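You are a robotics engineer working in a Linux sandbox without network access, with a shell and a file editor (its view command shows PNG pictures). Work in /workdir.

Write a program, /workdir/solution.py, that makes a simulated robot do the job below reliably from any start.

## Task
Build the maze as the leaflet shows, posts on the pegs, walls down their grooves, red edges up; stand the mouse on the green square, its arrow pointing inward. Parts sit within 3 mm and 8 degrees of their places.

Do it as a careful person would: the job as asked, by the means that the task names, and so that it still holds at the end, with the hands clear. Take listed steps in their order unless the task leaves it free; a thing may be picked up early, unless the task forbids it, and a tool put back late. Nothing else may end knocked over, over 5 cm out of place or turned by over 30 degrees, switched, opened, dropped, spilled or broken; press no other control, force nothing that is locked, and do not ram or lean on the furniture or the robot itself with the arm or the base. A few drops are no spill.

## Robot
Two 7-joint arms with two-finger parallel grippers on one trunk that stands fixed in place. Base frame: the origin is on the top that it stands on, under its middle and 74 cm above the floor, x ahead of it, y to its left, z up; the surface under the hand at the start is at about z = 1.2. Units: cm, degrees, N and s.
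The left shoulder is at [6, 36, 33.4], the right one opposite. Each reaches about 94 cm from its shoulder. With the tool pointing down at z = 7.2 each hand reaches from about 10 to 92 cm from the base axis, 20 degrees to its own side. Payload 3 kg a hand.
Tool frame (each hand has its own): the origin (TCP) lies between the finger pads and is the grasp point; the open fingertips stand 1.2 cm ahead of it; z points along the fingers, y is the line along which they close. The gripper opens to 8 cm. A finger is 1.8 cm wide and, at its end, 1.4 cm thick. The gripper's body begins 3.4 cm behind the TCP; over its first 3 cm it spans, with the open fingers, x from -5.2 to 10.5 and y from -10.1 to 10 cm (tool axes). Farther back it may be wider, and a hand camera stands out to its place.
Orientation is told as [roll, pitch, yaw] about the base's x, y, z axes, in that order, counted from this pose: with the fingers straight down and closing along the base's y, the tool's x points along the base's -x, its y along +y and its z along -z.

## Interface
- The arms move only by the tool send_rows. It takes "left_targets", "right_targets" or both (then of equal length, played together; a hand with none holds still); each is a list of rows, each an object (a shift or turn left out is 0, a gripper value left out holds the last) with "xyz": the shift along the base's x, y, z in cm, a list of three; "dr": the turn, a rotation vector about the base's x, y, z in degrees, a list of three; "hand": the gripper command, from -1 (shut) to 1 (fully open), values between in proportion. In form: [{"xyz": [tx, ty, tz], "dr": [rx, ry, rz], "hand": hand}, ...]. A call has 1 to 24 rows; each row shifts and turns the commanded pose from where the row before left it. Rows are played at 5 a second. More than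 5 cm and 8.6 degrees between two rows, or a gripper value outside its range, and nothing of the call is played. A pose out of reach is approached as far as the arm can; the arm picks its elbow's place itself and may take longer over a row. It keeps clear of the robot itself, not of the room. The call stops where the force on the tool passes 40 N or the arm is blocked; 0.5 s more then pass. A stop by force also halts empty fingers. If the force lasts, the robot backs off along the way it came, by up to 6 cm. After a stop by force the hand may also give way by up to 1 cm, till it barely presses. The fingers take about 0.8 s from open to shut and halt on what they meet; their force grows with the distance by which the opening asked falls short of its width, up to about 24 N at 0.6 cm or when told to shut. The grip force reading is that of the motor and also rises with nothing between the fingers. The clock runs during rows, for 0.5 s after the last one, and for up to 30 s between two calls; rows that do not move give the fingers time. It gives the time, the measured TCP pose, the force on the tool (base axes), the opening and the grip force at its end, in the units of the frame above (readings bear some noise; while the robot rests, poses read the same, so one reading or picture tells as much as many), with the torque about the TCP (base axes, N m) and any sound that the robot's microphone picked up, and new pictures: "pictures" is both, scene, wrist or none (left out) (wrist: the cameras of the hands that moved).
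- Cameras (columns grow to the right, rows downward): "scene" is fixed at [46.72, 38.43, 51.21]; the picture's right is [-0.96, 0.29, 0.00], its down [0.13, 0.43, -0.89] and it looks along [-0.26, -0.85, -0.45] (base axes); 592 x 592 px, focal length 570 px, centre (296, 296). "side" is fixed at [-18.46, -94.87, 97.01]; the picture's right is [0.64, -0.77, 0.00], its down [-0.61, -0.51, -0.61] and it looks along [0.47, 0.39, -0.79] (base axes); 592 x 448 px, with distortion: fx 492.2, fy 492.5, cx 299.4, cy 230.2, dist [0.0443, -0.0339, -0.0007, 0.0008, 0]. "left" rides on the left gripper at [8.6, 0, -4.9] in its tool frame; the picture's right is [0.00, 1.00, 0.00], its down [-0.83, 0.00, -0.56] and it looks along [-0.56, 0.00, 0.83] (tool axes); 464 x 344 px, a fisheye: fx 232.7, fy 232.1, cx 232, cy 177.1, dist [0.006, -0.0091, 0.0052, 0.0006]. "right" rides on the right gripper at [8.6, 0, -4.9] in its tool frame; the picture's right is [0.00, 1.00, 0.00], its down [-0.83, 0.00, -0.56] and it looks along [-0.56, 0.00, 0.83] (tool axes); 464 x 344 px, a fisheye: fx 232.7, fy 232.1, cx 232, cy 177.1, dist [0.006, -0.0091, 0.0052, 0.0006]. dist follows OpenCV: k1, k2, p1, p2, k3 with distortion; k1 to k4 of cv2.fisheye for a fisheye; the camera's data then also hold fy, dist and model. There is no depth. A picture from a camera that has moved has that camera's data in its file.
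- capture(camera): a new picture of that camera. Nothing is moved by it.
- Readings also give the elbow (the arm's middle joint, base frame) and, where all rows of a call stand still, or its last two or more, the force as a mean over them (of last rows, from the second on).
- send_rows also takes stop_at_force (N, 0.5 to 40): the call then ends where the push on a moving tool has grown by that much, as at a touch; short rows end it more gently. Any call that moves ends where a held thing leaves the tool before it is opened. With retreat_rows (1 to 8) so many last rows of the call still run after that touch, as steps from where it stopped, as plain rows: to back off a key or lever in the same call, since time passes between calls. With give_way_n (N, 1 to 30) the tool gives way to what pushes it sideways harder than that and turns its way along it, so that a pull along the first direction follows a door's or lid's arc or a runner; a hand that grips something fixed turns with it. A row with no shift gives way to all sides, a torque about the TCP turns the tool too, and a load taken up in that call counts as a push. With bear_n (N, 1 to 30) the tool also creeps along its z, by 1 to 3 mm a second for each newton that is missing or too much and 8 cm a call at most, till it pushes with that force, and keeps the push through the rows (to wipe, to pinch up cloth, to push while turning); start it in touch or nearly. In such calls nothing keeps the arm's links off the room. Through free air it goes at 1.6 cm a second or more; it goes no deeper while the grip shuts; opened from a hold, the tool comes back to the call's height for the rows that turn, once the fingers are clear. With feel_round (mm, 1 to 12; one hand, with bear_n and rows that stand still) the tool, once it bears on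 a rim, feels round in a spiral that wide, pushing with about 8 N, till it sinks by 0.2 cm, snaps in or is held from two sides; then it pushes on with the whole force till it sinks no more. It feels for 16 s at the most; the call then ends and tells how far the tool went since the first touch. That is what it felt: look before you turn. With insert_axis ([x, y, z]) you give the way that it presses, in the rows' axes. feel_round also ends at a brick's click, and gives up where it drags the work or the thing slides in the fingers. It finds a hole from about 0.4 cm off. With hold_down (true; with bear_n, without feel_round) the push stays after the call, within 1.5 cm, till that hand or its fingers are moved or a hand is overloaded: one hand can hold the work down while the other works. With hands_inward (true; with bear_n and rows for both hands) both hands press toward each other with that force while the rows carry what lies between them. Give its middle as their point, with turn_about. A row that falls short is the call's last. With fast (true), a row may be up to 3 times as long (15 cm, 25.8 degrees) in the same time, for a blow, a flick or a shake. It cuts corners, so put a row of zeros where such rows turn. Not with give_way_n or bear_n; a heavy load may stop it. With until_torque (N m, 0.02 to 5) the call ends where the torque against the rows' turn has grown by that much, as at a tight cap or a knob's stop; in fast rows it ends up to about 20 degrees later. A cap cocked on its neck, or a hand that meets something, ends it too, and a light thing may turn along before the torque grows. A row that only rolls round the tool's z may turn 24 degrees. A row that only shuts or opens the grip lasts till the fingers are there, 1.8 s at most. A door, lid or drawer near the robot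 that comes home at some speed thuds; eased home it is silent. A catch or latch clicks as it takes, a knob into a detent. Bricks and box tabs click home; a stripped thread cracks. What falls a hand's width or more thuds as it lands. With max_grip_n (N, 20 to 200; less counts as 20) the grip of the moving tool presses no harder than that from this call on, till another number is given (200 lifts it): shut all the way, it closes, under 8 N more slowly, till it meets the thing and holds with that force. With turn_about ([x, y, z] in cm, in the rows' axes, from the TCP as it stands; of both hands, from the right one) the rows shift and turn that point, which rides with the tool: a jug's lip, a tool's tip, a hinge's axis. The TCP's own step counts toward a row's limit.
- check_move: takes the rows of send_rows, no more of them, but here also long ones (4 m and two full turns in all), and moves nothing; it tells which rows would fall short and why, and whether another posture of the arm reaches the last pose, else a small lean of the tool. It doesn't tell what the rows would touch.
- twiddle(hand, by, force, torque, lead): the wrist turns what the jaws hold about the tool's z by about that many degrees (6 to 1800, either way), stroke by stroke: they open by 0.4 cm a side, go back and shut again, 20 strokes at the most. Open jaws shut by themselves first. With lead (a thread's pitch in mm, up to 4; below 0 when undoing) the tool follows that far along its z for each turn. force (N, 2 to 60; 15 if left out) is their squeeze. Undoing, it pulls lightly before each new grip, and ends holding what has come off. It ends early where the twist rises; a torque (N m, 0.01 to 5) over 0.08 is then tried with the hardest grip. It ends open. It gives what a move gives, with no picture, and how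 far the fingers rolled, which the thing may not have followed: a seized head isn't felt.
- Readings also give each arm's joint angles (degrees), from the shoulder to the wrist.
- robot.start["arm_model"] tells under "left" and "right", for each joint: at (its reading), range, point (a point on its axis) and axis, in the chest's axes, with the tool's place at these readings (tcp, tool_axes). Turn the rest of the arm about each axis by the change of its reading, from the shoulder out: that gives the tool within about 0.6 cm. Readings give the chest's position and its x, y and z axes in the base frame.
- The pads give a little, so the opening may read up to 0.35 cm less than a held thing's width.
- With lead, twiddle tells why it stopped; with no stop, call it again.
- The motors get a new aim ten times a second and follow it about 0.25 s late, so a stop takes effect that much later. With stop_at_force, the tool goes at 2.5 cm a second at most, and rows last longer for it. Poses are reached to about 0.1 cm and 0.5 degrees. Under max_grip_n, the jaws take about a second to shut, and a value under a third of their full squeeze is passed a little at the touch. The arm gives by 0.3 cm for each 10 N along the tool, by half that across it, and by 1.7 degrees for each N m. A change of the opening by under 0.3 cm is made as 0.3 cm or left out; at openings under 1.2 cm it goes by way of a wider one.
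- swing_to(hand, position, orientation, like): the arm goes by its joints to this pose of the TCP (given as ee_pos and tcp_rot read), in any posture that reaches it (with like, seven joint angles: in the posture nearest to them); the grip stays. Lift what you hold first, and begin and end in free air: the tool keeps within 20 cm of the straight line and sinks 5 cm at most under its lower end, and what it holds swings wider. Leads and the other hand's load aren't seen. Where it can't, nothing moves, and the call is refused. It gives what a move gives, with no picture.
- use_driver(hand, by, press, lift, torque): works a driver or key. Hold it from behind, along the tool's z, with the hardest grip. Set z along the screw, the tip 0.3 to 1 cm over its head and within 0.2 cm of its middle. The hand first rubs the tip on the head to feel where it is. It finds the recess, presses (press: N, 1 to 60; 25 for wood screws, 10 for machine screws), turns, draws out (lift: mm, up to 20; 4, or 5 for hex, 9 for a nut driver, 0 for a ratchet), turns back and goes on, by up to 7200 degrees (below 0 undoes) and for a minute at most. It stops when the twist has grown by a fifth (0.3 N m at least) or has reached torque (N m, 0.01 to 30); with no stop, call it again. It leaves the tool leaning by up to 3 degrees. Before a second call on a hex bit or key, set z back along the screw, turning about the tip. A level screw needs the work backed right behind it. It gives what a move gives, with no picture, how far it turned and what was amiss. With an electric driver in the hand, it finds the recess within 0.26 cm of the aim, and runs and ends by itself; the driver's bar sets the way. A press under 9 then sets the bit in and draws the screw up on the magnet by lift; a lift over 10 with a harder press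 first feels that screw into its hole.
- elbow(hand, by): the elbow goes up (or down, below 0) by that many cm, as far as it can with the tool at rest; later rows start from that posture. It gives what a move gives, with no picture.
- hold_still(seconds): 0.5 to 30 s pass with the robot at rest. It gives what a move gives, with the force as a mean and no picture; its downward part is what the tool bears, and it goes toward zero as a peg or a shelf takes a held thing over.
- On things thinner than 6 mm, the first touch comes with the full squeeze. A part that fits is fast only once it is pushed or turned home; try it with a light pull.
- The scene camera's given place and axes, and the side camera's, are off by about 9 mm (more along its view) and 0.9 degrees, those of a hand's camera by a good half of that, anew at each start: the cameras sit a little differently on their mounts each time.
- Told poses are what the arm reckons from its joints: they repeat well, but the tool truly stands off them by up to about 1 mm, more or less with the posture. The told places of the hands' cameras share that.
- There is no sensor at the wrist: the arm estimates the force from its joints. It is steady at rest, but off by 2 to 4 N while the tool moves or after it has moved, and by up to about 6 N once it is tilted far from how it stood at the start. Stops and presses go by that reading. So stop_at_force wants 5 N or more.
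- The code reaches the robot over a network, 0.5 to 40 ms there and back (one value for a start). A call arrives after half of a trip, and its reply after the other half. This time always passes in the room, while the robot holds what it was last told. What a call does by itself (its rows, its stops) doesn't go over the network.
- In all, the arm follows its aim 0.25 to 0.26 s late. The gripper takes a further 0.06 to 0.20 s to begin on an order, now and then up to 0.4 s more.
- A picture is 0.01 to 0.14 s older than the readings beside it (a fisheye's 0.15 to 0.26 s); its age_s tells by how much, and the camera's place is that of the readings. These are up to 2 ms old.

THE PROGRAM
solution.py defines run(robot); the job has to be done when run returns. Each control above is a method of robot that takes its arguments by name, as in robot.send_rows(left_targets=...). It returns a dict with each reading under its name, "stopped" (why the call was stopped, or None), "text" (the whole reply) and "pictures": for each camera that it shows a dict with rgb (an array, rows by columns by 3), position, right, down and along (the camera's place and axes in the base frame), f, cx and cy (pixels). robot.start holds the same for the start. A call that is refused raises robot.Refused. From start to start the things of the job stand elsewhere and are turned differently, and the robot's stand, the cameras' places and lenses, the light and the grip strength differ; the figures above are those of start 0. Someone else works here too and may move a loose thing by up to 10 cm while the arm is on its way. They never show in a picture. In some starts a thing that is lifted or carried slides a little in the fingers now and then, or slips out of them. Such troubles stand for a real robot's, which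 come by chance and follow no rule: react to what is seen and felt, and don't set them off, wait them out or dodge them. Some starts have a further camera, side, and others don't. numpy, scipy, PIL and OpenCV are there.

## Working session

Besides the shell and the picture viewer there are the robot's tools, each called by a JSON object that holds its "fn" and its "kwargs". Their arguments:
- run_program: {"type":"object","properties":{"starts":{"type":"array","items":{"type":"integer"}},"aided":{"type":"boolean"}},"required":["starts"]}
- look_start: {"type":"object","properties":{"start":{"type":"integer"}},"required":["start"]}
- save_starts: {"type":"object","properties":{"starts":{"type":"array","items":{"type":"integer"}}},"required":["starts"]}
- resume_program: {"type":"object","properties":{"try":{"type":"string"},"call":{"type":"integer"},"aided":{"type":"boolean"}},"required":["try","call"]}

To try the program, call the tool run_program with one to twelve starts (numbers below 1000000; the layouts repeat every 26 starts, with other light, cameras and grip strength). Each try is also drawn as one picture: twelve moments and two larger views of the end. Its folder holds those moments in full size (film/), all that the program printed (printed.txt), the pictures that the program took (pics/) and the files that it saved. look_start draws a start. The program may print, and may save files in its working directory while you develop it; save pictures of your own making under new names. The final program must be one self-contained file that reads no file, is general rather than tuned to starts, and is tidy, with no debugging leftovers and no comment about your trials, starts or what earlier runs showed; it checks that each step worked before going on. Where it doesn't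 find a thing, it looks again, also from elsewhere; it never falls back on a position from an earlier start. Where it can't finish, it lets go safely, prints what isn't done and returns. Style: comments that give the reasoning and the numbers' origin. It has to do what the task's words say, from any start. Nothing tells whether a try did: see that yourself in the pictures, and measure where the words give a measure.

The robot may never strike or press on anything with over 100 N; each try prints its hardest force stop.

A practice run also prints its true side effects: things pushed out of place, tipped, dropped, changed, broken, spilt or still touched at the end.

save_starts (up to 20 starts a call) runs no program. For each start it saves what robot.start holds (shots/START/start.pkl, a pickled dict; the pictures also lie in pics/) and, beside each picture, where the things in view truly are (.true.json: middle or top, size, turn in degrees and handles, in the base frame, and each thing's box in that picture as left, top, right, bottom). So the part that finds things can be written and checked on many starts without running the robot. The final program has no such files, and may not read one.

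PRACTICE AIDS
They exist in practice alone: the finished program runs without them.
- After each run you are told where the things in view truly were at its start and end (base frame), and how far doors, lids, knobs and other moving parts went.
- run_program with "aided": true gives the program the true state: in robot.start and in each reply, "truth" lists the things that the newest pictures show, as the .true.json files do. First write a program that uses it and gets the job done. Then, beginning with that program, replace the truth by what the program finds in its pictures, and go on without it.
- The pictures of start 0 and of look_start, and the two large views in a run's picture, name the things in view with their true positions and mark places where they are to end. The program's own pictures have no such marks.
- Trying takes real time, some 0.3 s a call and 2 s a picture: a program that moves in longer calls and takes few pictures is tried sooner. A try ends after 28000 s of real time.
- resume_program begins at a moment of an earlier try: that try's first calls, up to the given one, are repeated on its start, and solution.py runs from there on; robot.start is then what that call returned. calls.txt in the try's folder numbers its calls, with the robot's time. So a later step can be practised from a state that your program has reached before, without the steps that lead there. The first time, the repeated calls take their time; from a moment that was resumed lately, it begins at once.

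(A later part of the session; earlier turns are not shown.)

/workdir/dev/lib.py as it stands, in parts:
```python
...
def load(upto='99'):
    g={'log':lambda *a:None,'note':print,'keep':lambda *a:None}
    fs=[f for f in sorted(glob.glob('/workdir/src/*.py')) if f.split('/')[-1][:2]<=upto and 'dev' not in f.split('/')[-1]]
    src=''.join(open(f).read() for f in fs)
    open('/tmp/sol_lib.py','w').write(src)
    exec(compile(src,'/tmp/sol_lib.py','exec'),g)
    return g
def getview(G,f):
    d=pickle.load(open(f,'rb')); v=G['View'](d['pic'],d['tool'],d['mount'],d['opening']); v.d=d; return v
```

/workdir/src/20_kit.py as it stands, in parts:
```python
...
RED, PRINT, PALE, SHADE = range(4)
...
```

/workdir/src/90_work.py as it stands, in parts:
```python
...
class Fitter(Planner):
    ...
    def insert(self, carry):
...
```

```bash
cd /workdir && cat src/80* src/90*
```

```text
# ---------------------------------------------------------------------------
# Choosing a part, an arm and a grip
# ---------------------------------------------------------------------------

HOVER = 6.5  # over a grip's pose: a held part's foot then passes 1.7 cm over the rim
SLACK = 0.7  # how much wider than a part the fingers open to let it go


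class Grip:
    """How a hand holds a part: the TCP at place in the part's frame, turned to a side, and
    tilted about the line on which the fingers close (above 0 the camera goes up). Where
    nothing else reaches, the hand may come rolled and skewed; the closing pads then turn
    the part to suit them."""

    def __init__(self, kind, place, side=0, tilt=0, roll=0, skew=0, cost=0):
        self.kind, self.true = kind, not (roll or skew)
        self.holding = pose(place=place) @ turn('z', side) @ turn('y', tilt) @ DOWN
        coming = pose(place=place) @ turn('z', side + skew) @ turn('x', roll) @ turn('y', tilt) @ DOWN
        self.width = np.ptp(self.between(self.holding, (0,), 0))
        # The fingers pass the part with 0.5 cm to spare, all the way down.
        passed = self.between(coming, np.arange(0, HEIGHT, 0.6), 0.25)
        self.coming, self.opening = coming @ shift(y=(passed.min() + passed.max()) / 2), np.ptp(passed) + 1.0
        self.cost = cost + abs(tilt) / 30 + abs(roll) / 15 + abs(skew) / 20
        self.name = (round(place[0], 1), side, round(tilt), round(roll), round(skew)) #DEV

    def between(self, tool, heights, margin):
        """Where along the closing line the part lies in the fingers' way."""
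        x, y, z = np.vstack([apply(inv(shift(z=height) @ tool), CLOUD[self.kind]) for height in heights]).T
        return y[(np.abs(x) < 0.9 + margin) & (z < 1.2 + margin)]


def upright_grip(kind, offset, tilt, roll=0, skew=0):
    """The pads cover the upper half of a post or wall; a little less where the box on the hand's back comes low."""
    return Grip(kind, (offset, 0, 2.8 + max(tilt - 40, 0) / 100), 0, tilt, roll, skew, abs(offset) / 3)


def mouse_grips(tilt, roll=0, skew=0):
    """By its block from before and behind, by its wheels, or from nose to tail."""
    lowest = 1.2 * np.cos(np.radians(tilt)) + 0.9 * abs(np.sin(np.radians(tilt))) + abs(roll) / 20  # a pad's corner
    return [Grip('mouse', (x, 0, clear + lowest), side + flip, tilt, roll, skew, cost) for flip in (0, 180)
            for x, clear, side, cost in ((BLOCK_AT, 0.9, 90, 0), (BLOCK_AT, 0.5, 0, 0.3), (0, 0.17, 90, 1.5))]


def fine_grips(kind):
    """Those that are exact enough to build with."""
    tilts = (0, 12, -10, 24)
    if kind == 'mouse':
        return [grip for tilt in tilts for grip in mouse_grips(tilt)]
    if kind == 'post':
        return [upright_grip(kind, 0, tilt) for tilt in tilts]
    # A wall right before an arm's base can be put in only from the side, held by its very end.
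    sideways = [(3, 36), (3.6, 48), (3.9, 60)]
    return [upright_grip(kind, *each) for each in list(itertools.product((0, 1.8, -1.8, 3), tilts)) + sideways]


@functools.cache
def all_grips(kind):
    """All those that will do to move a part to a handier place, cheapest first."""
    dice, tilts = np.random.default_rng(0), (0, 12, -10, 24, -22, 36, 48, 60)
    if kind == 'mouse':
        grips = [grip for each in itertools.product(tilts, (0, 12, -12), (0, 18, -18)) for grip in mouse_grips(*each)]
    else:
        offsets, skew = ((0, 1.8, -1.8, 3, -3, 3.9, -3.9, 4.4, -4.4), 60) if kind == 'wall' else ((0,), 35)
        grips = [upright_grip(kind, offset, tilt) for offset in offsets[:7] for tilt in tilts]
        grips += [upright_grip(kind, dice.choice(offsets), dice.choice(tilts + (60, 60, -26)), dice.choice((0, dice.uniform(-26, 26))),
                               dice.uniform(-skew, skew)) for _ in range(250 * len(offsets))]
    return sorted((grip for grip in grips if grip.opening <= 8), key=lambda grip: grip.cost)


FINE_GRIPS = {kind: sorted(fine_grips(kind), key=lambda grip: grip.cost) for kind in HALF}


class Way:
    """A way straight down for a hand that stands at tool in a part's frame. Of the part's
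    like poses it takes the one that suits the arm best; it may have to end short of it."""

    def __init__(self, space, frame, tool, opening, turns=(0,), shorts=(0,)):
        self.cost, self.frame, self.postures, self.short = np.inf, frame, [], 0
        shape = np.vstack([HAND, finger_balls(opening)])
        for short, angle in itertools.product(shorts, turns):
            if short < self.cost:
                turned = frame @ turn('z', angle)
                cost, postures = space.descent([shift(z=height) @ turned @ tool for height in (short, HOVER / 2, HOVER)], shape)
                if cost + short < self.cost:
                    self.cost, self.frame, self.postures, self.short = cost + short, turned, postures, short


class Carry:
    """One part taken from where it stands to a slot, or without a slot to a free spot."""

    def __init__(self, cost=np.inf, arm=None, part=None, grip=None, fetch=None, bring=None, slot=None):
        self.cost, self.arm, self.part, self.grip = cost, arm, part, grip
        self.fetch, self.bring, self.slot = fetch, bring, slot


class Planner(Surveyor):

    def __init__(self, robot):
        super().__init__(robot)
        self.mishaps = []  # (arm, grip, where it went wrong)

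    def distrust(self, arm, grip, frame):
        """The cost of trying again what went wrong at a place, or something like it."""
        return sum(4 if old is grip else 0.7 for each, old, where in self.mishaps if each is arm and apart(where, frame) < 2)

    def way_to_part(self, space, part, grip):
        way = Way(space, part.frame, grip.coming, grip.opening, ALIKE[part.kind])
        way.cost += self.distrust(space.arm, grip, part.frame)
        return way

    def way_to_slot(self, space, slot, tool, width, turns):
        # A wall that is well in its grooves may be let go early; it slides down by itself.
        return Way(space, self.room.board @ seat(slot), tool, width + SLACK, turns, (0, 0.8, 1.4, 2.0) if slot[0] == 'wall' else (0,))

    def direct(self, slot, parts, without=(), known=None):
        """The cheapest carry of one of these parts straight into a slot. The ways to the slot are kept in known."""
        best, known = Carry(), {} if known is None else known
        for arm in sorted(self.arms, key=self.handicap):
            space = self.space(arm, without)
            for grip in FINE_GRIPS[slot[0]]:
                cost = self.handicap(arm) + grip.cost + self.distrust(arm, grip, self.room.board @ seat(slot))
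                if cost >= best.cost:
                    continue
                if (arm, grip) not in known:
                    known[arm, grip] = self.way_to_slot(space, slot, grip.holding, grip.width, ALIKE[slot[0]])
                bring = known[arm, grip]
                for part in parts:
                    if cost + bring.cost < best.cost:
                        fetch = self.way_to_part(space, part, grip)
                        if cost + bring.cost + fetch.cost < best.cost:
                            best = Carry(cost + bring.cost + fetch.cost, arm, part, grip, fetch, bring, slot)
        return best

    def pick(self, parts, without=()):
        """The cheapest way to take up one of these parts at all."""
        best = Carry()
        for arm, part in itertools.product(self.arms, parts):
            space = self.space(arm, without)
            for grip in all_grips(part.kind):
                cost = self.handicap(arm) + grip.cost
                if cost >= best.cost:
                    break
                fetch = self.way_to_part(space, part, grip)
                if cost + fetch.cost < best.cost:
                    best = Carry(cost + fetch.cost, arm, part, grip, fetch)
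        return best

    def spots(self, without=()):
        """Free places on the table beside and before the board, the roomiest first."""
        things = Boxes(self.room.things(without) + self.room.blockers(self.arms[0]))
        spots = [self.room.board @ shift(x, y) for x in range(-20, 9, 4) for y in range(-48, 49, 4)]
        spots = [(things.distance(spot[:3, 3] + Z), spot) for spot in spots if self.room.on_table(spot)]
        return [spot for room, spot in sorted(spots, key=lambda each: -each[0]) if room > 5.5]

    def staging(self, arm, kind, tool, opening, slot, without=()):
        """The way down to a free spot from which a part can best go into a slot, or without a slot to any."""
        space, known, options = self.space(arm, without), {}, []
        for spot in self.spots(without):
            for yaw in range(0, 360 // len(ALIKE[kind]), 45):
                bring = Way(space, spot @ turn('z', yaw), tool, opening, ALIKE[kind])
                if bring.cost < np.inf:
                    onward = self.direct(slot, [Loose(kind, bring.frame)], without, known).cost if slot else 0
                    options.append((bring.cost + min(onward, 100) + self.distrust(arm, None, spot), bring))
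            if sum(cost < 100 for cost, _ in options) > 12 or len(options) > 150:
                break
        if not options:
            raise Failed(f'there is no free spot to set a {kind} down')
        return min(options, key=lambda option: option[0])[1]

    def relay(self, carry, slot):
        """Completes a pick with a free spot to set the part down on."""
        if carry.part:
            kind = carry.part.kind
            carry.bring = self.staging(carry.arm, kind, carry.grip.holding, carry.grip.width + SLACK,
                                       slot if slot[0] == kind else None, [carry.part])
        return carry

    def plans(self, slot):
        """Carries toward filling a slot, in the order of preference; some may be impossible."""
        parts = [part for part in self.room.loose if part.kind == slot[0]]
        others = [part for part in self.room.loose if part.kind != slot[0]]
        if slot[0] == 'wall' and slot[1][1] == slot[2][1] == 0:
            # A wall in the open side would fence in what stands right before it.
            yield self.relay(self.pick([part for part in self.room.loose if apart(part.frame, self.room.board @ seat(slot)) < 8]), slot)
        yield self.direct(slot, parts)
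        yield self.relay(self.pick(parts), slot)
        # Parts of other kinds may stand in the way.
        hemmed = self.pick(parts, others).part
        for other in sorted(others, key=lambda other: apart(other.frame, hemmed.frame))[:3] if hemmed else ():
            yield self.relay(self.pick([other]), slot)

    def plan(self, slot):
        for carry in self.plans(slot):
            if carry.part:
                return carry
        raise Failed(f'no {slot[0]} is within reach')

    def order(self, step):
        """A step's slots, those nearest to an arm's base first: the hand has least room there."""
        return sorted(step, key=lambda slot: min(apart(self.room.board @ seat(slot), pose(place=arm.shoulder)) for arm in self.arms))


# ---------------------------------------------------------------------------
# Taking parts up and putting them in
# ---------------------------------------------------------------------------

ENTRY = {'post': PEG[1], 'wall': HEIGHT, 'mouse': 0.0}  # how high a part's foot is where it meets its peg or grooves


class Fitter(Planner):

    def find_again(self, arm, part):
        """A close look at a part and what is round it; someone may have moved it."""
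        view = arm.look()
        self.observe(arm, view)
        if part in self.room.loose:
            frame, share = fit_standing(view, part.kind, part.frame, self.room.blockers(arm))
            note('again', untwist(inv(part.frame) @ frame).round(2), round(share, 2)) #DEV
            if share > 0.5:
                part.frame, part.seen_from = frame, norm(frame[:3, 3] - view.camera[:3, 3])
                return
            self.room.loose.remove(part)
        self.survey(first=[part.frame[:2, 3]])
        raise Failed(f'a {part.kind} is no longer where it stood')

    def fetch(self, carry):
        arm, part, grip = carry.arm, carry.part, carry.grip
        self.calibrate(arm)
        arm.jaws(grip.opening)
        self.go(arm, carry.fetch.postures)
        self.find_again(arm, part)
        frame = nearest_alike(part.kind, part.frame, carry.fetch.frame)
        off, tool = untwist(inv(carry.fetch.frame) @ frame), frame @ grip.coming
        if (norm(off[:3]) > 1.5 or abs(off[5]) > 12 or Way(self.space(arm), frame, grip.coming, grip.opening).cost == np.inf
                or not arm.can_reach(tool)):
            raise Failed(f'the {part.kind} cannot be taken as planned')
        if not (arm.move(shift(z=HOVER / 2) @ tool) and arm.move(tool, 0.5, stop_at_force=8)):
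            raise Failed(f'the fingers met something on their way down to a {part.kind}')
        arm.jaws(0)
        if abs(arm.opening - grip.width) > 0.4:
            arm.jaws(grip.opening)
            raise Failed(f'the fingers did not close on the {part.kind}')
        self.room.loose.remove(part)
        arm.held = Held(part.kind, inv(grip.holding), arm.opening)
        arm.rise(tool[2, 3] + HOVER)

    def sight_held(self, arm):
        """Takes a picture and reads from it how the part sits in the fingers by now."""
        view = arm.look()
        frame, share = fit_held(view, arm.held)
        if share < 0.4:
            raise Failed(f'the {arm.held.kind} does not show in the fingers as it should')
        arm.held.frame = frame
        return view

    def aim(self, arm, place):
        """The tool's pose that puts the held part at a place on the board.

        Part and board are measured in one picture, so the errors of arm and camera cancel."""
        board = self.sight_board(arm, self.sight_held(arm), near=place)
        return (self.room.board if board is None else board) @ place @ inv(arm.held.frame)

    def lower(self, arm, tool, height, force):
        """Straight down till the tool is this high over a pose, or is stopped by this force."""
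        return arm.move(shift(z=tool[2, 3] + height - arm.tool[2, 3]) @ arm.tool, 0.15, stop_at_force=force)

    def let_go(self, arm):
        width, arm.held = arm.held.width, None
        arm.jaws(width + SLACK)
        arm.rise(arm.tool[2, 3] + HOVER - 1)

    def insert(self, carry):
        arm, slot, short = carry.arm, carry.slot, carry.bring.short
        kind, place, entry = slot[0], inv(self.room.board) @ carry.bring.frame, ENTRY[slot[0]]
        self.go(arm, carry.bring.postures)
        for attempt in range(5):
            tool = self.aim(arm, place)
            if Way(self.space(arm), tool, np.eye(4), arm.held.width + SLACK, shorts=(short,)).cost == np.inf and attempt: note('WAY?') #DEV
            arm.move(shift(z=entry + 1.2) @ tool)
            tool = self.aim(arm, place)
            note('target', tool[:3, 3].round(3)) #DEV
            if not arm.can_reach(shift(z=short) @ tool):
                raise Failed(f'the hand cannot come down to {slot}')
            if TEST and not attempt: tool = shift(*TEST[len(self.room.built) % len(TEST)]) @ tool #DEV
            arm.move(shift(z=entry + 0.3) @ tool)
            arm.settle(shift(z=entry + 0.3) @ tool)
            if kind == 'mouse':
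                break
            if not self.lower(arm, tool, entry - 0.5, 6):
                note('blocked', (arm.tool[:3, 3] - tool[:3, 3]).round(3)) #DEV
                arm.play_rows([{}], bear_n=8, feel_round=3, insert_axis=[0, 0, -1])
                note('FEEL', (arm.tool[:3, 3] - tool[:3, 3]).round(3), arm.reading['text'][:500].replace('\n', ' | ')) #DEV
            before = arm.held.frame
            self.sight_held(arm)
            foot = inv(tool @ before) @ arm.tool @ arm.held.frame
            note('engaged?', untwist(foot).round(2)) #DEV
            tool = tool @ before @ inv(arm.held.frame)
            if foot[2, 3] < entry - 0.3 and norm(untwist(foot)[3:]) < 2.5:
                break
            arm.rise(tool[2, 3] + entry + 2)
        else:
            raise Failed(f'the {kind} does not go into {slot}')
        if arm.tool[2, 3] > tool[2, 3] + short + 0.4:
            self.lower(arm, tool, short + 0.3, 12)
        if not short:
            self.lower(arm, tool, -0.2, 7)
        note('seated', (arm.tool[:3, 3] - tool[:3, 3]).round(3)) #DEV
        self.room.built[slot] = place
        self.let_go(arm)
        view = arm.look()
        board = self.sight_board(arm, view, near=place)
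        board = self.room.board if board is None else board
        frame, share = fit([view], TOP_EDGES[kind], board @ place, [0.2, 0.2, 0.3, 1, 1, 5], (6, 4, 3, 2, 2))
        note('result', slot, untwist(inv(board @ place) @ frame).round(2), round(share, 2)) #DEV

    def set_down(self, arm, way):
        self.go(arm, way.postures)
        self.observe(arm, self.sight_held(arm))
        kind, tool = arm.held.kind, way.frame @ inv(arm.held.frame)
        arm.move(shift(z=1.0) @ tool, 1.0, stop_at_force=8)
        self.lower(arm, tool, -0.3, 5)
        note('set down', (arm.tool[:3, 3] - tool[:3, 3]).round(3)) #DEV
        self.room.loose.append(Loose(kind, way.frame))
        self.let_go(arm)


# ---------------------------------------------------------------------------
# The job
# ---------------------------------------------------------------------------

TEST = [(0.2, 0), (0, 0.2), (-0.1, -0.1), (0, 0)] #DEV
class Builder(Fitter):

    def back_off(self, arm):
        """Gets a hand into free air, and empty."""
        arm.rise(FLOOR + HEIGHT + HOVER)
        if arm.held:
            way = self.staging(arm, arm.held.kind, inv(arm.held.frame), arm.held.width + SLACK, None)
            self.set_down(arm, way)

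    def fill(self, slot):
        for _ in range(12):
            self.survey()
            carry = self.plan(slot)
            where = carry.fetch.frame
            note('PLAN', slot, carry.arm.side, carry.part.kind, carry.part.frame[:2, 3].round(1), carry.grip.name, round(carry.cost, 2), 'direct short %.1f' % carry.bring.short if carry.slot else 'relay', carry.bring.frame[:2, 3].round(1)) #DEV
            try:
                self.fetch(carry)
                where = carry.bring.frame
                if carry.slot:
                    return self.insert(carry)
                self.set_down(carry.arm, carry.bring)
            except Slipped as loss:
                note('LOSS', loss, untwist(loss.frame).round(1)) #DEV
                carry.arm.look() #DEV
                carry.arm.rise(FLOOR + HEIGHT + HOVER)
                self.survey(first=[loss.frame[:2, 3]])
            except Failed as fault:
                note('FAULT', fault) #DEV
                self.mishaps.append((carry.arm, carry.grip, where))
                self.back_off(carry.arm)
        raise Failed(f'{slot} could not be filled')

    def build(self):
        arm = self.locate_board()
        self.calibrate(arm)
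        self.locate_leaflet(arm)
        for step in LEAFLET:
            for slot in self.order(step):
                self.fill(slot)
        for arm in self.arms:
            self.park(arm)


def run(robot):
    try:
        Builder(robot).build()
    except Failed as fault:
        print('Not done:', fault)
```

```bash
cd /workdir && cat dev/build.py dev/lib.py dev/feas.py dev/dry.py dev/brief.sh dev/show.py dev/truth.py; ls runs dev
```

```text
import glob,sys
final='final' in sys.argv
extra=[a for a in sys.argv[1:] if a.endswith('.py')]
src=''.join(open(f).read() for f in sorted(glob.glob('/workdir/src/*.py'))+extra)
if final: src=''.join(l for l in src.splitlines(True) if not l.rstrip().endswith('#DEV'))
compile(src,'solution.py','exec')
open('/workdir/solution.py','w').write(src); print(len(src.splitlines()),'lines')
import glob, pickle, numpy as np
from PIL import Image
def load(upto='99'):
    g={'log':lambda *a:None,'note':print,'keep':lambda *a:None}
    fs=[f for f in sorted(glob.glob('/workdir/src/*.py')) if f.split('/')[-1][:2]<=upto and 'dev' not in f.split('/')[-1]]
    src=''.join(open(f).read() for f in fs)
    open('/tmp/sol_lib.py','w').write(src)
    exec(compile(src,'/tmp/sol_lib.py','exec'),g)
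    return g
def getview(G,f):
    d=pickle.load(open(f,'rb')); v=G['View'](d['pic'],d['tool'],d['mount'],d['opening']); v.d=d; return v
import sys; sys.path.insert(0,'dev')
from lib import *; from truth import *
import time
G=load('80'); globals().update(G)
class Rb:
    def hold_still(self,seconds): return self.start
    def capture(self,camera): return self.start
def world(i):
    r=Rb(); r.start=pickle.load(open(f'shots/{i}/start.pkl','rb'))
    P=Planner(r); room=P.room
    room.board=flat(36.45,YC[i]+0.4,0); room.leaflet=room.board@shift(18,1)
    room.loose=[Loose(k,flat(x,y,a+(90 if k=='mouse' else 0))) for k,x,y,a in things(i)]
    return P
def G2(kind,level):
    out=[]
    tilts=[(0,12,24,-10),(0,12,24,36,48,60,-10,-22),(0,20,40,55,-15,-25)][level]
    offs=[0] if kind!='wall' else [(0,1.8,-1.8),(0,1.8,-1.8,3,-3,3.9,-3.9),(0,3.3,-3.3)][level]
    mis=[(0,0)] if level<2 else [(r,y) for r in (0,15,-15,26,-26) for y in (0,20,-20,40,-40,60,-60)]
    for t in tilts:
        for o in offs:
            for r,y in mis:
                out.append((abs(t)/40+abs(o)/4+abs(r)/15+abs(y)/20,(t,o,r,y),shift(o,0,2.8+max(t-40,0)/100 if kind!='mouse' else 2.35)@turn('z',y)@turn('x',r)@turn('y',t)@DOWN))
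    return sorted(out,key=lambda g:g[0])
WID={'post':1.6,'wall':1.0,'mouse':2.6}
def best(P,kind,frame,level,without,lifts=(0,3,6.5),op=1.0):
    b=(np.inf,)
    for arm in P.arms:
        if norm(frame[:2,3]-arm.shoulder[:2])>100: continue
        sp=P.space(arm,without)
        for c,name,g in G2(kind,level):
            if c>b[0]: break
            for fl in {'post':(0,90,180,270),'wall':(0,180),'mouse':(0,90,180,270)}[kind]:
                shape=np.vstack([HAND,finger_balls((4.6 if kind=='mouse' and fl in (0,180) else WID[kind])+op+(abs(name[3])/20+abs(name[2])/20))])
                t=frame@(shift(-1.47) if kind=='mouse' else np.eye(4))@turn('z',fl)@g
                cc,Q=sp.descent([shift(z=h)@t for h in lifts],shape)
                if cc+c<b[0]: b=(round(float(cc+c),2),arm.side,name,fl,Q[0].round().astype(int).tolist())
    return b
if __name__=='__main__':
    t0=time.time()
    for i in map(int,sys.argv[1:]):
        P=world(i); room=P.room
        todo=list(room.loose)
        for level in (0,0,0,1,1,2,2):
            for p in list(todo):
                b=best(P,p.kind,p.frame,level,p)
                if b[0]<np.inf:
                    todo.remove(p); room.loose.remove(p)
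                    if level>0: print(i,p.kind,p.frame[:2,3],round(yaw_of(p.frame)),'level',level,b,flush=True)
        for p in todo: print(i,p.kind,p.frame[:2,3],round(yaw_of(p.frame)),'INFEASIBLE',flush=True)
    print(time.time()-t0)
import sys; sys.path.insert(0,'dev')
from feas import *
LEAF={}
try: LEAF=eval(open('dev/leaf.txt').read())
except Exception: pass
for i in map(int,sys.argv[1:]):
    P=world(i); room=P.room; t0=time.time()
    P.handicap=lambda arm: 0.3*(arm is not last[0]); last=[P.arms[0]]
    for arm in P.arms: arm.reading=dict(arm.reading); arm.reading[arm.side+'_joint angles']=list(room.parked(arm))
    if i in LEAF: room.leaflet=room.board@flat(*LEAF[i])
    else:
        ys=[(inv(room.board)@p.frame)[1,3] for p in room.loose if (inv(room.board)@p.frame)[0,3]>17]
        room.leaflet=room.board@shift(18,min([0]+[y-25 for y in ys if y>0])+max([0]+[y+25 for y in ys if y<0]))
    n=0
    try:
      for step in LEAFLET:
        for slot in P.order(step):
            for k in range(5):
                c=P.plan(slot); n+=1; last[0]=c.arm
                if c.cost>5.5 or not c.slot or slot[0]=="mouse" and c.cost>1.6: print(i,slot,c.arm.side,c.part.kind,c.part.frame[:2,3].round(1),c.grip.name,'%.1f'%c.cost,'direct short %.1f'%c.bring.short if c.slot else 'relay %s'%c.bring.frame[:2,3].round(),flush=True)
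                room.loose.remove(c.part)
                if c.slot: room.built[slot]=seat(slot); break
                room.loose.append(Loose(c.part.kind,c.bring.frame))
            else: raise Failed('loop')
    except Failed as e: print(i,slot,'FAILED',e,[(p.kind,p.frame[:2,3].round(1)) for p in room.loose if p.kind==slot[0]])
    print(i,'carries',n,'cpu %.0f'%(time.time()-t0),flush=True)
#!/bin/bash
grep -n "PLAN\|held\|blocked\|FEEL\|engaged\|seated\|result\|FAULT\|LOSS\|SLIP\|TEXT\|REFUSED\|check_move\|gone\|WAY\|set down" $1/log.txt | cut -c1-${2:-170} | grep -v "STOP stopped in row 1 (right hand): it sank" | sed 's/  # //; s/  */ /g'
import sys,pickle,numpy as np,cv2
from PIL import Image
# show.py out scale cols flip files...
out,sc,cols,flip=sys.argv[1],float(sys.argv[2]),int(sys.argv[3]),int(sys.argv[4])
ims=[]
for f in sys.argv[5:]:
    crop=None
    if '@' in f: f,c=f.split('@'); crop=[int(x) for x in c.split(',')]
    if f.endswith('.pkl'):
        d=pickle.load(open(f,'rb')); im=d['pic']['rgb'] if 'pic' in d else d['rgb']
    else: im=np.array(Image.open(f).convert('RGB'))
    if crop: im=im[crop[1]:crop[3],crop[0]:crop[2]]
    if flip: im=im[::-1,::-1]
    im=cv2.resize(np.ascontiguousarray(im),None,fx=sc,fy=sc,interpolation=cv2.INTER_CUBIC)
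    cv2.putText(im,f.split('/')[-1][:-4],(3,14),cv2.FONT_HERSHEY_SIMPLEX,0.5,(0,255,255),1)
    ims.append(im)
h=max(x.shape[0] for x in ims); w=max(x.shape[1] for x in ims)
rows=-(-len(ims)//cols)
M=np.zeros((h*rows,w*cols,3),np.uint8)
for j,x in enumerate(ims): M[(j//cols)*h:(j//cols)*h+x.shape[0],(j%cols)*w:(j%cols)*w+x.shape[1]]=x
Image.fromarray(M).save(out)
import numpy as np, glob, json
YC={0:-49,1:-39,2:-29,3:-39,4:-19,5:-29,6:1,7:-29,8:-39,9:1,10:-49,11:1,12:-29,13:-19,14:-39,15:-29,16:1,17:-19,18:-49,19:-29,20:-39,21:-49,22:-29,23:1,24:-39,25:-19}
def things(i):
    Tt={}
    for f in glob.glob(f'/workdir/shots/{i%26}/pics/*.true.json'):
        for t in json.load(open(f))['things']: Tt[(t['name'],tuple(t['centre']))]=t
    return [(t['name'].split()[1],t['centre'][0],t['centre'][1],t['yaw']) for t in Tt.values()]
dev:
base.py
brief.sh
build.py
cam.py
col.py
dry.py
feas.py
geo.py
geo2.py
geo3.py
hard.py
kin.py
leaf.py
lib.py
montage.py
o1.py
o2.py
o3.py
o4.py
show.py
src_v1
t1.py
t10.py
t11.py
t12.py
t13.py
t14.py
t15.py
t16.py
t17.py
t2.py
t3.py
t4.py
t5.py
t6.py
t7.py
t8.py
t9.py
truth.py
x1.py
x2.py
x3.py
x4.py
x5.py
x6.py

runs:
002_start1
004_start0
005_start0
006_start0
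007_start21
007_start4
007_start6
008_start0
008_start12
008_start21
008_start25
008_start6
008_start9
009_start12
009_start21
009_start4
009_start6
010_start6
011_start6
012_start19
013_start12
013_start21
013_start3
013_start4
014_start21
015_start6
016_start3
017_start9
018_start9
019_start9
```

```bash
cd /workdir && ls runs/019_start9 | head -50 | tr '\n' ' '; python dev/show.py /tmp/a.png 1 3 0 runs/013_start21/v040.pkl runs/013_start21/v041.pkl runs/013_start21/v042.pkl runs/013_start4/v013.pkl runs/013_start4/v015.pkl runs/013_start4/v016.pkl; cat dev/x6.py; sed -n 1,60p dev/t17.py
```

```text
calls.txt film film.png log.txt pics printed.txt solution.py v001.pkl v002.pkl v003.pkl v004.pkl v005.pkl v006.pkl v007.pkl v008.pkl v009.pkl v010.pkl v011.pkl v012.pkl v013.pkl v014.pkl v015.pkl watchdog.txt 

def resting(kind, rotation):
    points = apply(rotation, CLOUD[kind]); low, high = points.min(0), points.max(0)
    return shift(-(low[0] + high[0]) / 2, -(low[1] + high[1]) / 2, -low[2]) @ rotation

def run(robot):
    B = Builder(robot); room = B.room
    arm = B.locate_board(); B.calibrate(arm); B.locate_leaflet(arm)
    arm = B.arms[0]
    room.loose = [Loose('wall', flat(44.3, -39.6, 89) @ resting('wall', turn('x', 90))), Loose('wall', flat(37.7,-26.8,8)), Loose('wall', flat(36.6,-43.6,85))]
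    t1 = flat(44.3, -39.6, 0, 2.2) @ DOWN
    arm.jaws(0)
    way = Way(B.space(arm), t1, np.eye(4), 0.1, shorts=(0.5,))
    note(way.cost)
    B.go(arm, way.postures); arm.look()
    arm.move(shift(z=0.7) @ t1); B.lower(arm, t1, -0.6, 6); arm.look()
    t2 = shift(3, -2, 0) @ arm.tool
    arm.move(t2, 0.4, bear_n=7, insert_axis=[0, 0, -1]); note(arm.reading['text'][:400]); arm.look()
    t3 = pose(turn('z', 30)[:3, :3] @ arm.tool[:3, :3], arm.tool[:3, 3])
    arm.move(t3, 0.6, bear_n=7, insert_axis=[0, 0, -1]); note(arm.reading['text'][:400]); arm.look()
    arm.rise(10); arm.look()
    # hand to hand
    R, L = B.arms
    for a in B.arms: a.rise(15)
    for tiltA, tiltB, up in ((0, 60, 45), (45, 48, 45), (0, 36, 45)):
        W = shift(36, 0, 28) @ turn('z', -90) @ turn('x', up)
        gB = shift(3.6, 0, 2.8) @ turn('y', tiltB) @ DOWN
        opts = []
        for sx, sy in itertools.product((0, 180), (90, -90)):
            for W in [shift(36, 0, 28) @ turn('z', -90 + yz) @ turn('x', a) @ turn('y', py) for a in range(-180, 180, 30) for yz in (-30, 0, 30) for py in (-30, 0, 30)]:
                gA = shift(-3.0, 0, 1.8) @ turn('x', sy) @ turn('z', 180) @ turn('y', tiltA) @ DOWN
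                qa, ca = B.space(L).postures(W @ gA)
                if not len(qa) or sx: continue
                qb, cb = B.space(R).postures(W @ gB @ shift(z=-15))
                qc, cc = B.space(R).postures(W @ gB)
                if len(qb) and len(qc): opts.append((ca.min() + cb.min() + cc.min(), W, gA, qa[ca.argmin()], qb[cb.argmin()]))
        cost, W, gA, qa, qb = min(opts, key=lambda o: o[0])
        note('meet', tiltA, tiltB, cost, untwist(W).round(0))
        L.jaws(3.6); R.jaws(2)
        B.park(R); B.travel(L, [qa]); R.swing(qb)
        for x in (0, 2, 4):
            note('closer by', x, R.can_reach(W @ shift(x=-x) @ gB))
        R.move(W @ gB @ shift(z=-2), 1.0, stop_at_force=8); R.look(); L.look()
        R.move(W @ gB @ shift(z=-15))
import sys,re; sys.path.insert(0,'dev')
from feas import *
P=world(3); D=[]
for f in glob.glob('runs/0*_start*/log.txt'):
    if f[5:8]<'013': continue
    last={}; held={}
    for l in open(f):
        m=re.search(r'SW (\w+) (\[.*?\]) (\[.*?\]) (\w+)',l)
        if m: D.append((m.group(4)=='OK',True,'r',np.array(eval(m.group(2))),np.array(eval(m.group(3))))); last['r']=None; continue
        m=re.search(r'REFUSED swing (\w+) (\[.*?\]) (\[.*?\])',l)
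        if m: D.append((False,held.get(m.group(1)[0]),m.group(1)[0],np.array(eval(m.group(2))),np.array(eval(m.group(3))))); continue
        m=re.match(r'\s+[\d.]+ ([lr]) (\S+) .* w([\d.]+) g([\d.]+) j(\[.*?\])',l)
        if m:
            s=m.group(1); j=np.array(eval(m.group(5)),float)
            if m.group(2).startswith('swing') and last.get(s) is not None: D.append((True,held[s],s,last[s],j))
            last[s]=j; held[s]=float(m.group(4))>10 and float(m.group(3))>0.5
D=[d for d in D if d[1]]
def jac(arm,q):
    T=arm.links(np.vstack([q,q+np.eye(7)*0.01]))[0]
    return np.array([np.r_[(t[:3,3]-T[0,:3,3])/100,np.radians(untwist(t@inv(T[0]))[3:])] for t in T[1:]]).T/np.radians(0.01)
rows=[];seen=set()
for ok,h,s,A,B in D:
    key=(ok,tuple((A/6).round()),tuple((B/6).round()))
    if key in seen: continue
    seen.add(key)
    arm=P.arms[s=='l']
    Q=np.linspace(A,B,21); T,M=arm.links(Q)
    sv=np.array([np.linalg.svd(jac(arm,q))[1][-1] for q in Q])
    up=T[:,2,:3]; ang=lambda a,b: np.degrees(np.arccos(np.clip((a*b).sum(-1),-1,1)))
    t0=ang(up,up[0]); t1=ang(up,up[-1]); tot=t0[-1]
    rv=untwist(inv(T[0])@T[-1])[3:]
    dev=max(norm(untwist(inv(T[0]@twist(np.r_[0,0,0,rv*k/20]))@T[k])[3:]) for k in range(21))
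    rows.append((ok,s,round(sv.min(),3),round(tot),round((t0+t1).max()-tot),round(dev),round(norm(rv)),A.astype(int).tolist(),B.astype(int).tolist()))
print(len(rows),sum(not r[0] for r in rows))
print('ok arm sv tiltchange excess dev turn')
for r in sorted(rows,key=lambda r:r[2]):
    if (r[0] and (r[2]<0.05 or r[4]>25 or r[3]>45)) or (not r[0] and r[2]>0.025): print(*r)
print([ (r[2],r[4],r[5]) for r in rows if not r[0] and r[2]<=0.025][:60])
print('----')
out=[]
for r in rows:
    if r[2]<=0.04:
        arm=P.arms[r[1]=='l']; A,B=np.array(r[7]),np.array(r[8]); Q=np.linspace(A,B,21); T,M=arm.links(Q); pl=T[:,:3,3]
        d=pl[-1]-pl[0]; u=np.clip((pl-pl[0])@d/(d@d+1e-9),0,1)
        out.append((r[0],int(abs(B-A).max()),round(norm(d)),round(norm(pl-pl[0]-u[:,None]*d).max(),1),round(min(pl[0,2],pl[-1,2])-pl[:,2].min(),1),round(pl[0,2]),round(pl[-1,2]),round(np.degrees(np.arccos(-T[:,2,2])).max()),r[7],r[8]))
print('ok jmax dist astray sink zA zB maxtilt')
for o in sorted(out):
    if not o[0] or o[2]>22: print(*o)
```

View /tmp/a.png

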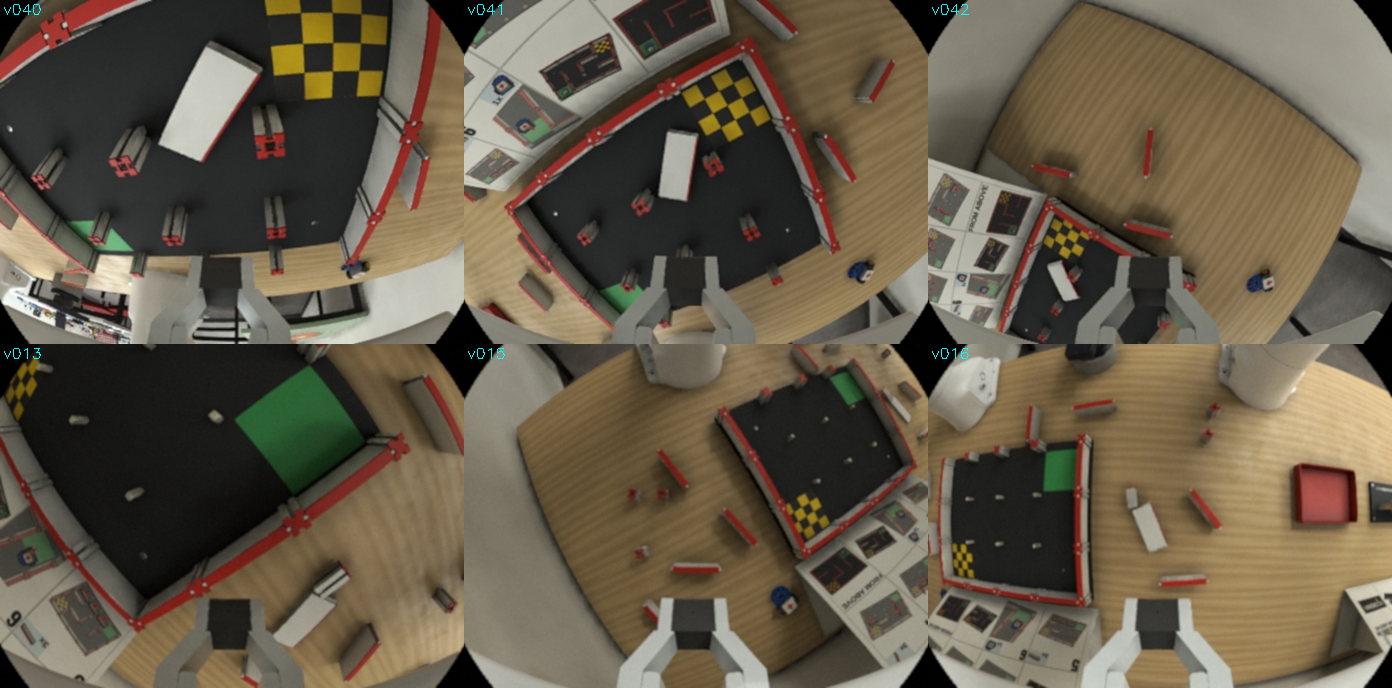

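```bash
cd /workdir && cat > /tmp/c.py <<'E'
import sys; sys.path.insert(0,'dev')
from lib import *
import cv2
G=load('50'); globals().update(G)
fs=['runs/013_start21/v040.pkl','runs/013_start21/v041.pkl','runs/013_start4/v013.pkl','runs/013_start4/v016.pkl','runs/019_start9/v008.pkl','runs/013_start3/v060.pkl','runs/013_start12/v050.pkl','runs/012_start19/v030.pkl','runs/008_start25/v003.pkl','runs/008_start0/v003.pkl','runs/011_start6/v012.pkl','runs/013_start3/v006.pkl']
ims=[]
for f in fs:
    v=getview(G,f)
    r,g,b=cv2.GaussianBlur(v.rgb,(0,0),0.8).astype(float).transpose(2,0,1)
    warm=(b<0.7*r)&(v.lit>0)&(r>40)
    L=np.percentile(r[warm],80)
    wood=warm&(v.reds==0)&(v.channels[RED]>-10)
    print(f,'L',L,'wood b/r',np.percentile((b/(r+1))[wood],[5,50,95]).round(2),'dark', np.percentile(b[(b>0.8*r)&(v.lit>0)],[10,30])/L)
    m=np.zeros(r.shape+(3,),np.uint8)+128
    m[(b<0.68*r)|(b<0.33*L)]=0
    m[(b>0.85*r)&(b>0.7*L)]=255
    m[v.reds>0]=(255,0,0)
    ims.append(np.hstack([v.rgb,m]))
Image.fromarray(np.vstack([np.hstack(ims[i:i+2]) for i in range(0,12,2)])).resize((1392,1548)).save('/tmp/a.png')
E
python /tmp/c.py
```

```text
runs/013_start21/v040.pkl L 163.0 wood b/r [0.55 0.61 0.66] dark [0.20245399 0.24539877]
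runs/013_start21/v041.pkl L 146.0 wood b/r [0.54 0.58 0.67] dark [0.20547945 0.23972603]
runs/013_start4/v013.pkl L 137.0 wood b/r [0.53 0.6  0.68] dark [0.12408759 0.15328467]
runs/013_start4/v016.pkl L 169.0 wood b/r [0.53 0.56 0.67] dark [0.16568047 0.24260355]
runs/019_start9/v008.pkl L 87.0 wood b/r [0.56 0.6  0.67] dark [0.31034483 0.65517241]
runs/013_start3/v060.pkl L 155.0 wood b/r [0.48 0.56 0.68] dark [0.13548387 0.1483871 ]
runs/013_start12/v050.pkl L 141.0 wood b/r [0.48 0.55 0.68] dark [0.17021277 0.19858156]Traceback (most recent call last):
  File "/tmp/c.py", line 8, in <module>
    v=getview(G,f)
  File "/workdir/dev/lib.py", line 11, in getview
    d=pickle.load(open(f,'rb')); v=G['View'](d['pic'],d['tool'],d['mount'],d['opening']); v.d=d; return v
                  ~~~~^^^^^^^^
FileNotFoundError: [Errno 2] No such file or directory: 'runs/012_start19/v030.pkl'
```

View /tmp/a.png

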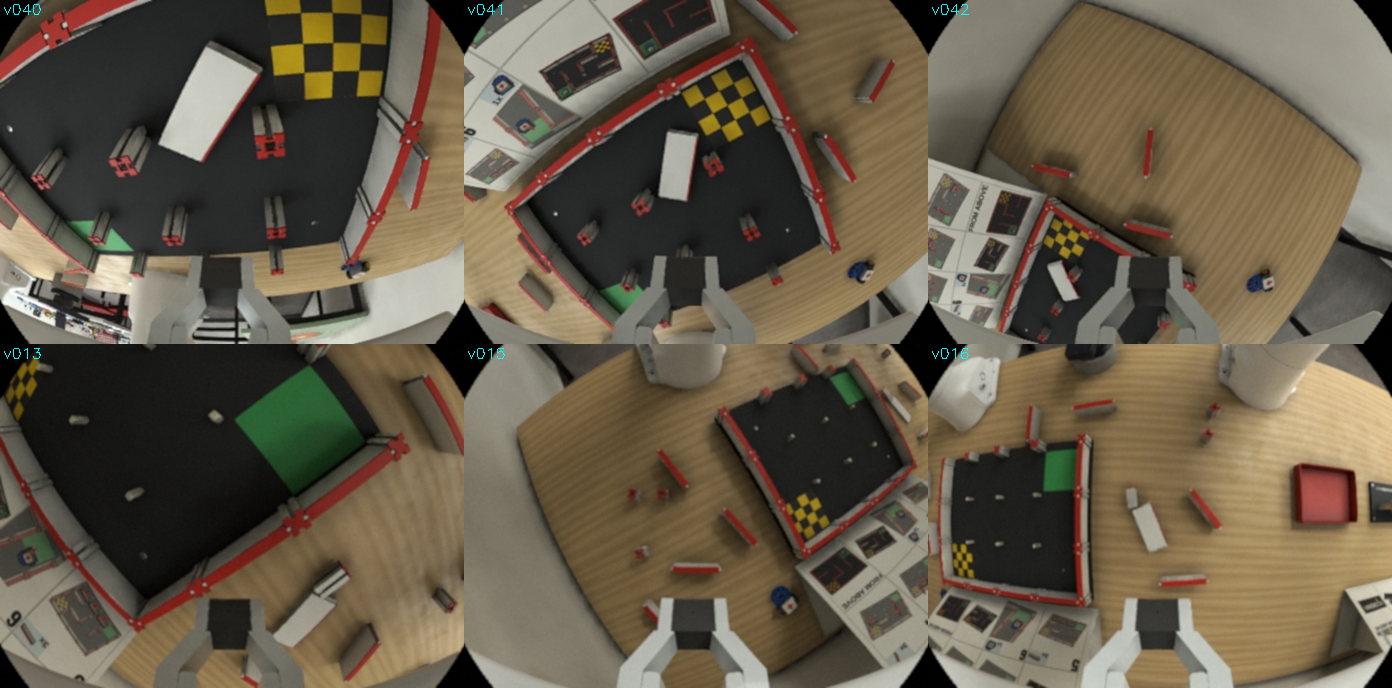

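```bash
cd /workdir && for d in runs/*; do echo -n "$d:$(ls $d/v*.pkl 2>/dev/null| wc -l) "; done; sed -i "s#runs/012_start19/v030.pkl#runs/012_start19/v006.pkl#; s#runs/011_start6/v012.pkl#runs/011_start6/v004.pkl#" /tmp/c.py; python /tmp/c.py
```

```text
runs/002_start1:0 runs/004_start0:0 runs/005_start0:0 runs/006_start0:0 runs/007_start21:0 runs/007_start4:5 runs/007_start6:5 runs/008_start0:12 runs/008_start12:11 runs/008_start21:11 runs/008_start25:9 runs/008_start6:11 runs/008_start9:8 runs/009_start12:61 runs/009_start21:42 runs/009_start4:22 runs/009_start6:28 runs/010_start6:1 runs/011_start6:1 runs/012_start19:3 runs/013_start12:99 runs/013_start21:319 runs/013_start3:104 runs/013_start4:363 runs/014_start21:0 runs/015_start6:10 runs/016_start3:10 runs/017_start9:23 runs/018_start9:0 runs/019_start9:15 runs/013_start21/v040.pkl L 163.0 wood b/r [0.55 0.61 0.66] dark [0.20245399 0.24539877]
runs/013_start21/v041.pkl L 146.0 wood b/r [0.54 0.58 0.67] dark [0.20547945 0.23972603]
runs/013_start4/v013.pkl L 137.0 wood b/r [0.53 0.6  0.68] dark [0.12408759 0.15328467]
runs/013_start4/v016.pkl L 169.0 wood b/r [0.53 0.56 0.67] dark [0.16568047 0.24260355]
runs/019_start9/v008.pkl L 87.0 wood b/r [0.56 0.6  0.67] dark [0.31034483 0.65517241]
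runs/013_start3/v060.pkl L 155.0 wood b/r [0.48 0.56 0.68] dark [0.13548387 0.1483871 ]
runs/013_start12/v050.pkl L 141.0 wood b/r [0.48 0.55 0.68] dark [0.17021277 0.19858156]Traceback (most recent call last):
  File "/tmp/c.py", line 8, in <module>
    v=getview(G,f)
  File "/workdir/dev/lib.py", line 11, in getview
    d=pickle.load(open(f,'rb')); v=G['View'](d['pic'],d['tool'],d['mount'],d['opening']); v.d=d; return v
                  ~~~~^^^^^^^^
FileNotFoundError: [Errno 2] No such file or directory: 'runs/012_start19/v006.pkl'
```

View /tmp/a.png

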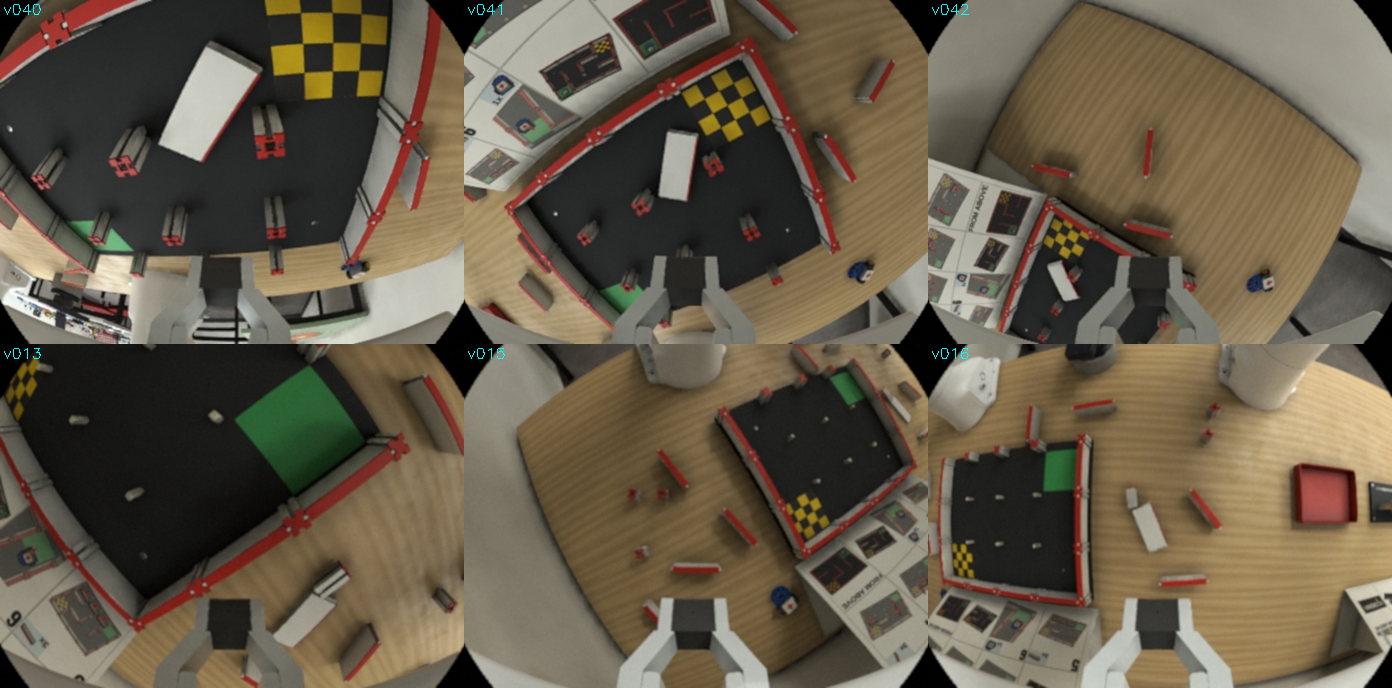

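```bash
cd /workdir && sed -i "s#runs/012_start19/v006.pkl#runs/012_start19/v003.pkl#; s#runs/011_start6/v004.pkl#runs/015_start6/v008.pkl#" /tmp/c.py; rm /tmp/a.png; python /tmp/c.py | tail -5; ls -la /tmp/a.png
```

```text
runs/012_start19/v003.pkl L 152.0 wood b/r [0.53 0.56 0.6 ] dark [0.16447368 0.19078947]
runs/008_start25/v003.pkl L 111.0 wood b/r [0.53 0.59 0.68] dark [0.18918919 0.20720721]
runs/008_start0/v003.pkl L 145.0 wood b/r [0.44 0.48 0.68] dark [0.17241379 0.19310345]
runs/015_start6/v008.pkl L 118.0 wood b/r [0.45 0.48 0.64] dark [0.20338983 0.70338983]
runs/013_start3/v006.pkl L 143.0 wood b/r [0.46 0.49 0.61] dark [0.16783217 0.28671329]
-rw-r--r-- 1 agent agent 2002628 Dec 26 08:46 /tmp/a.png
```

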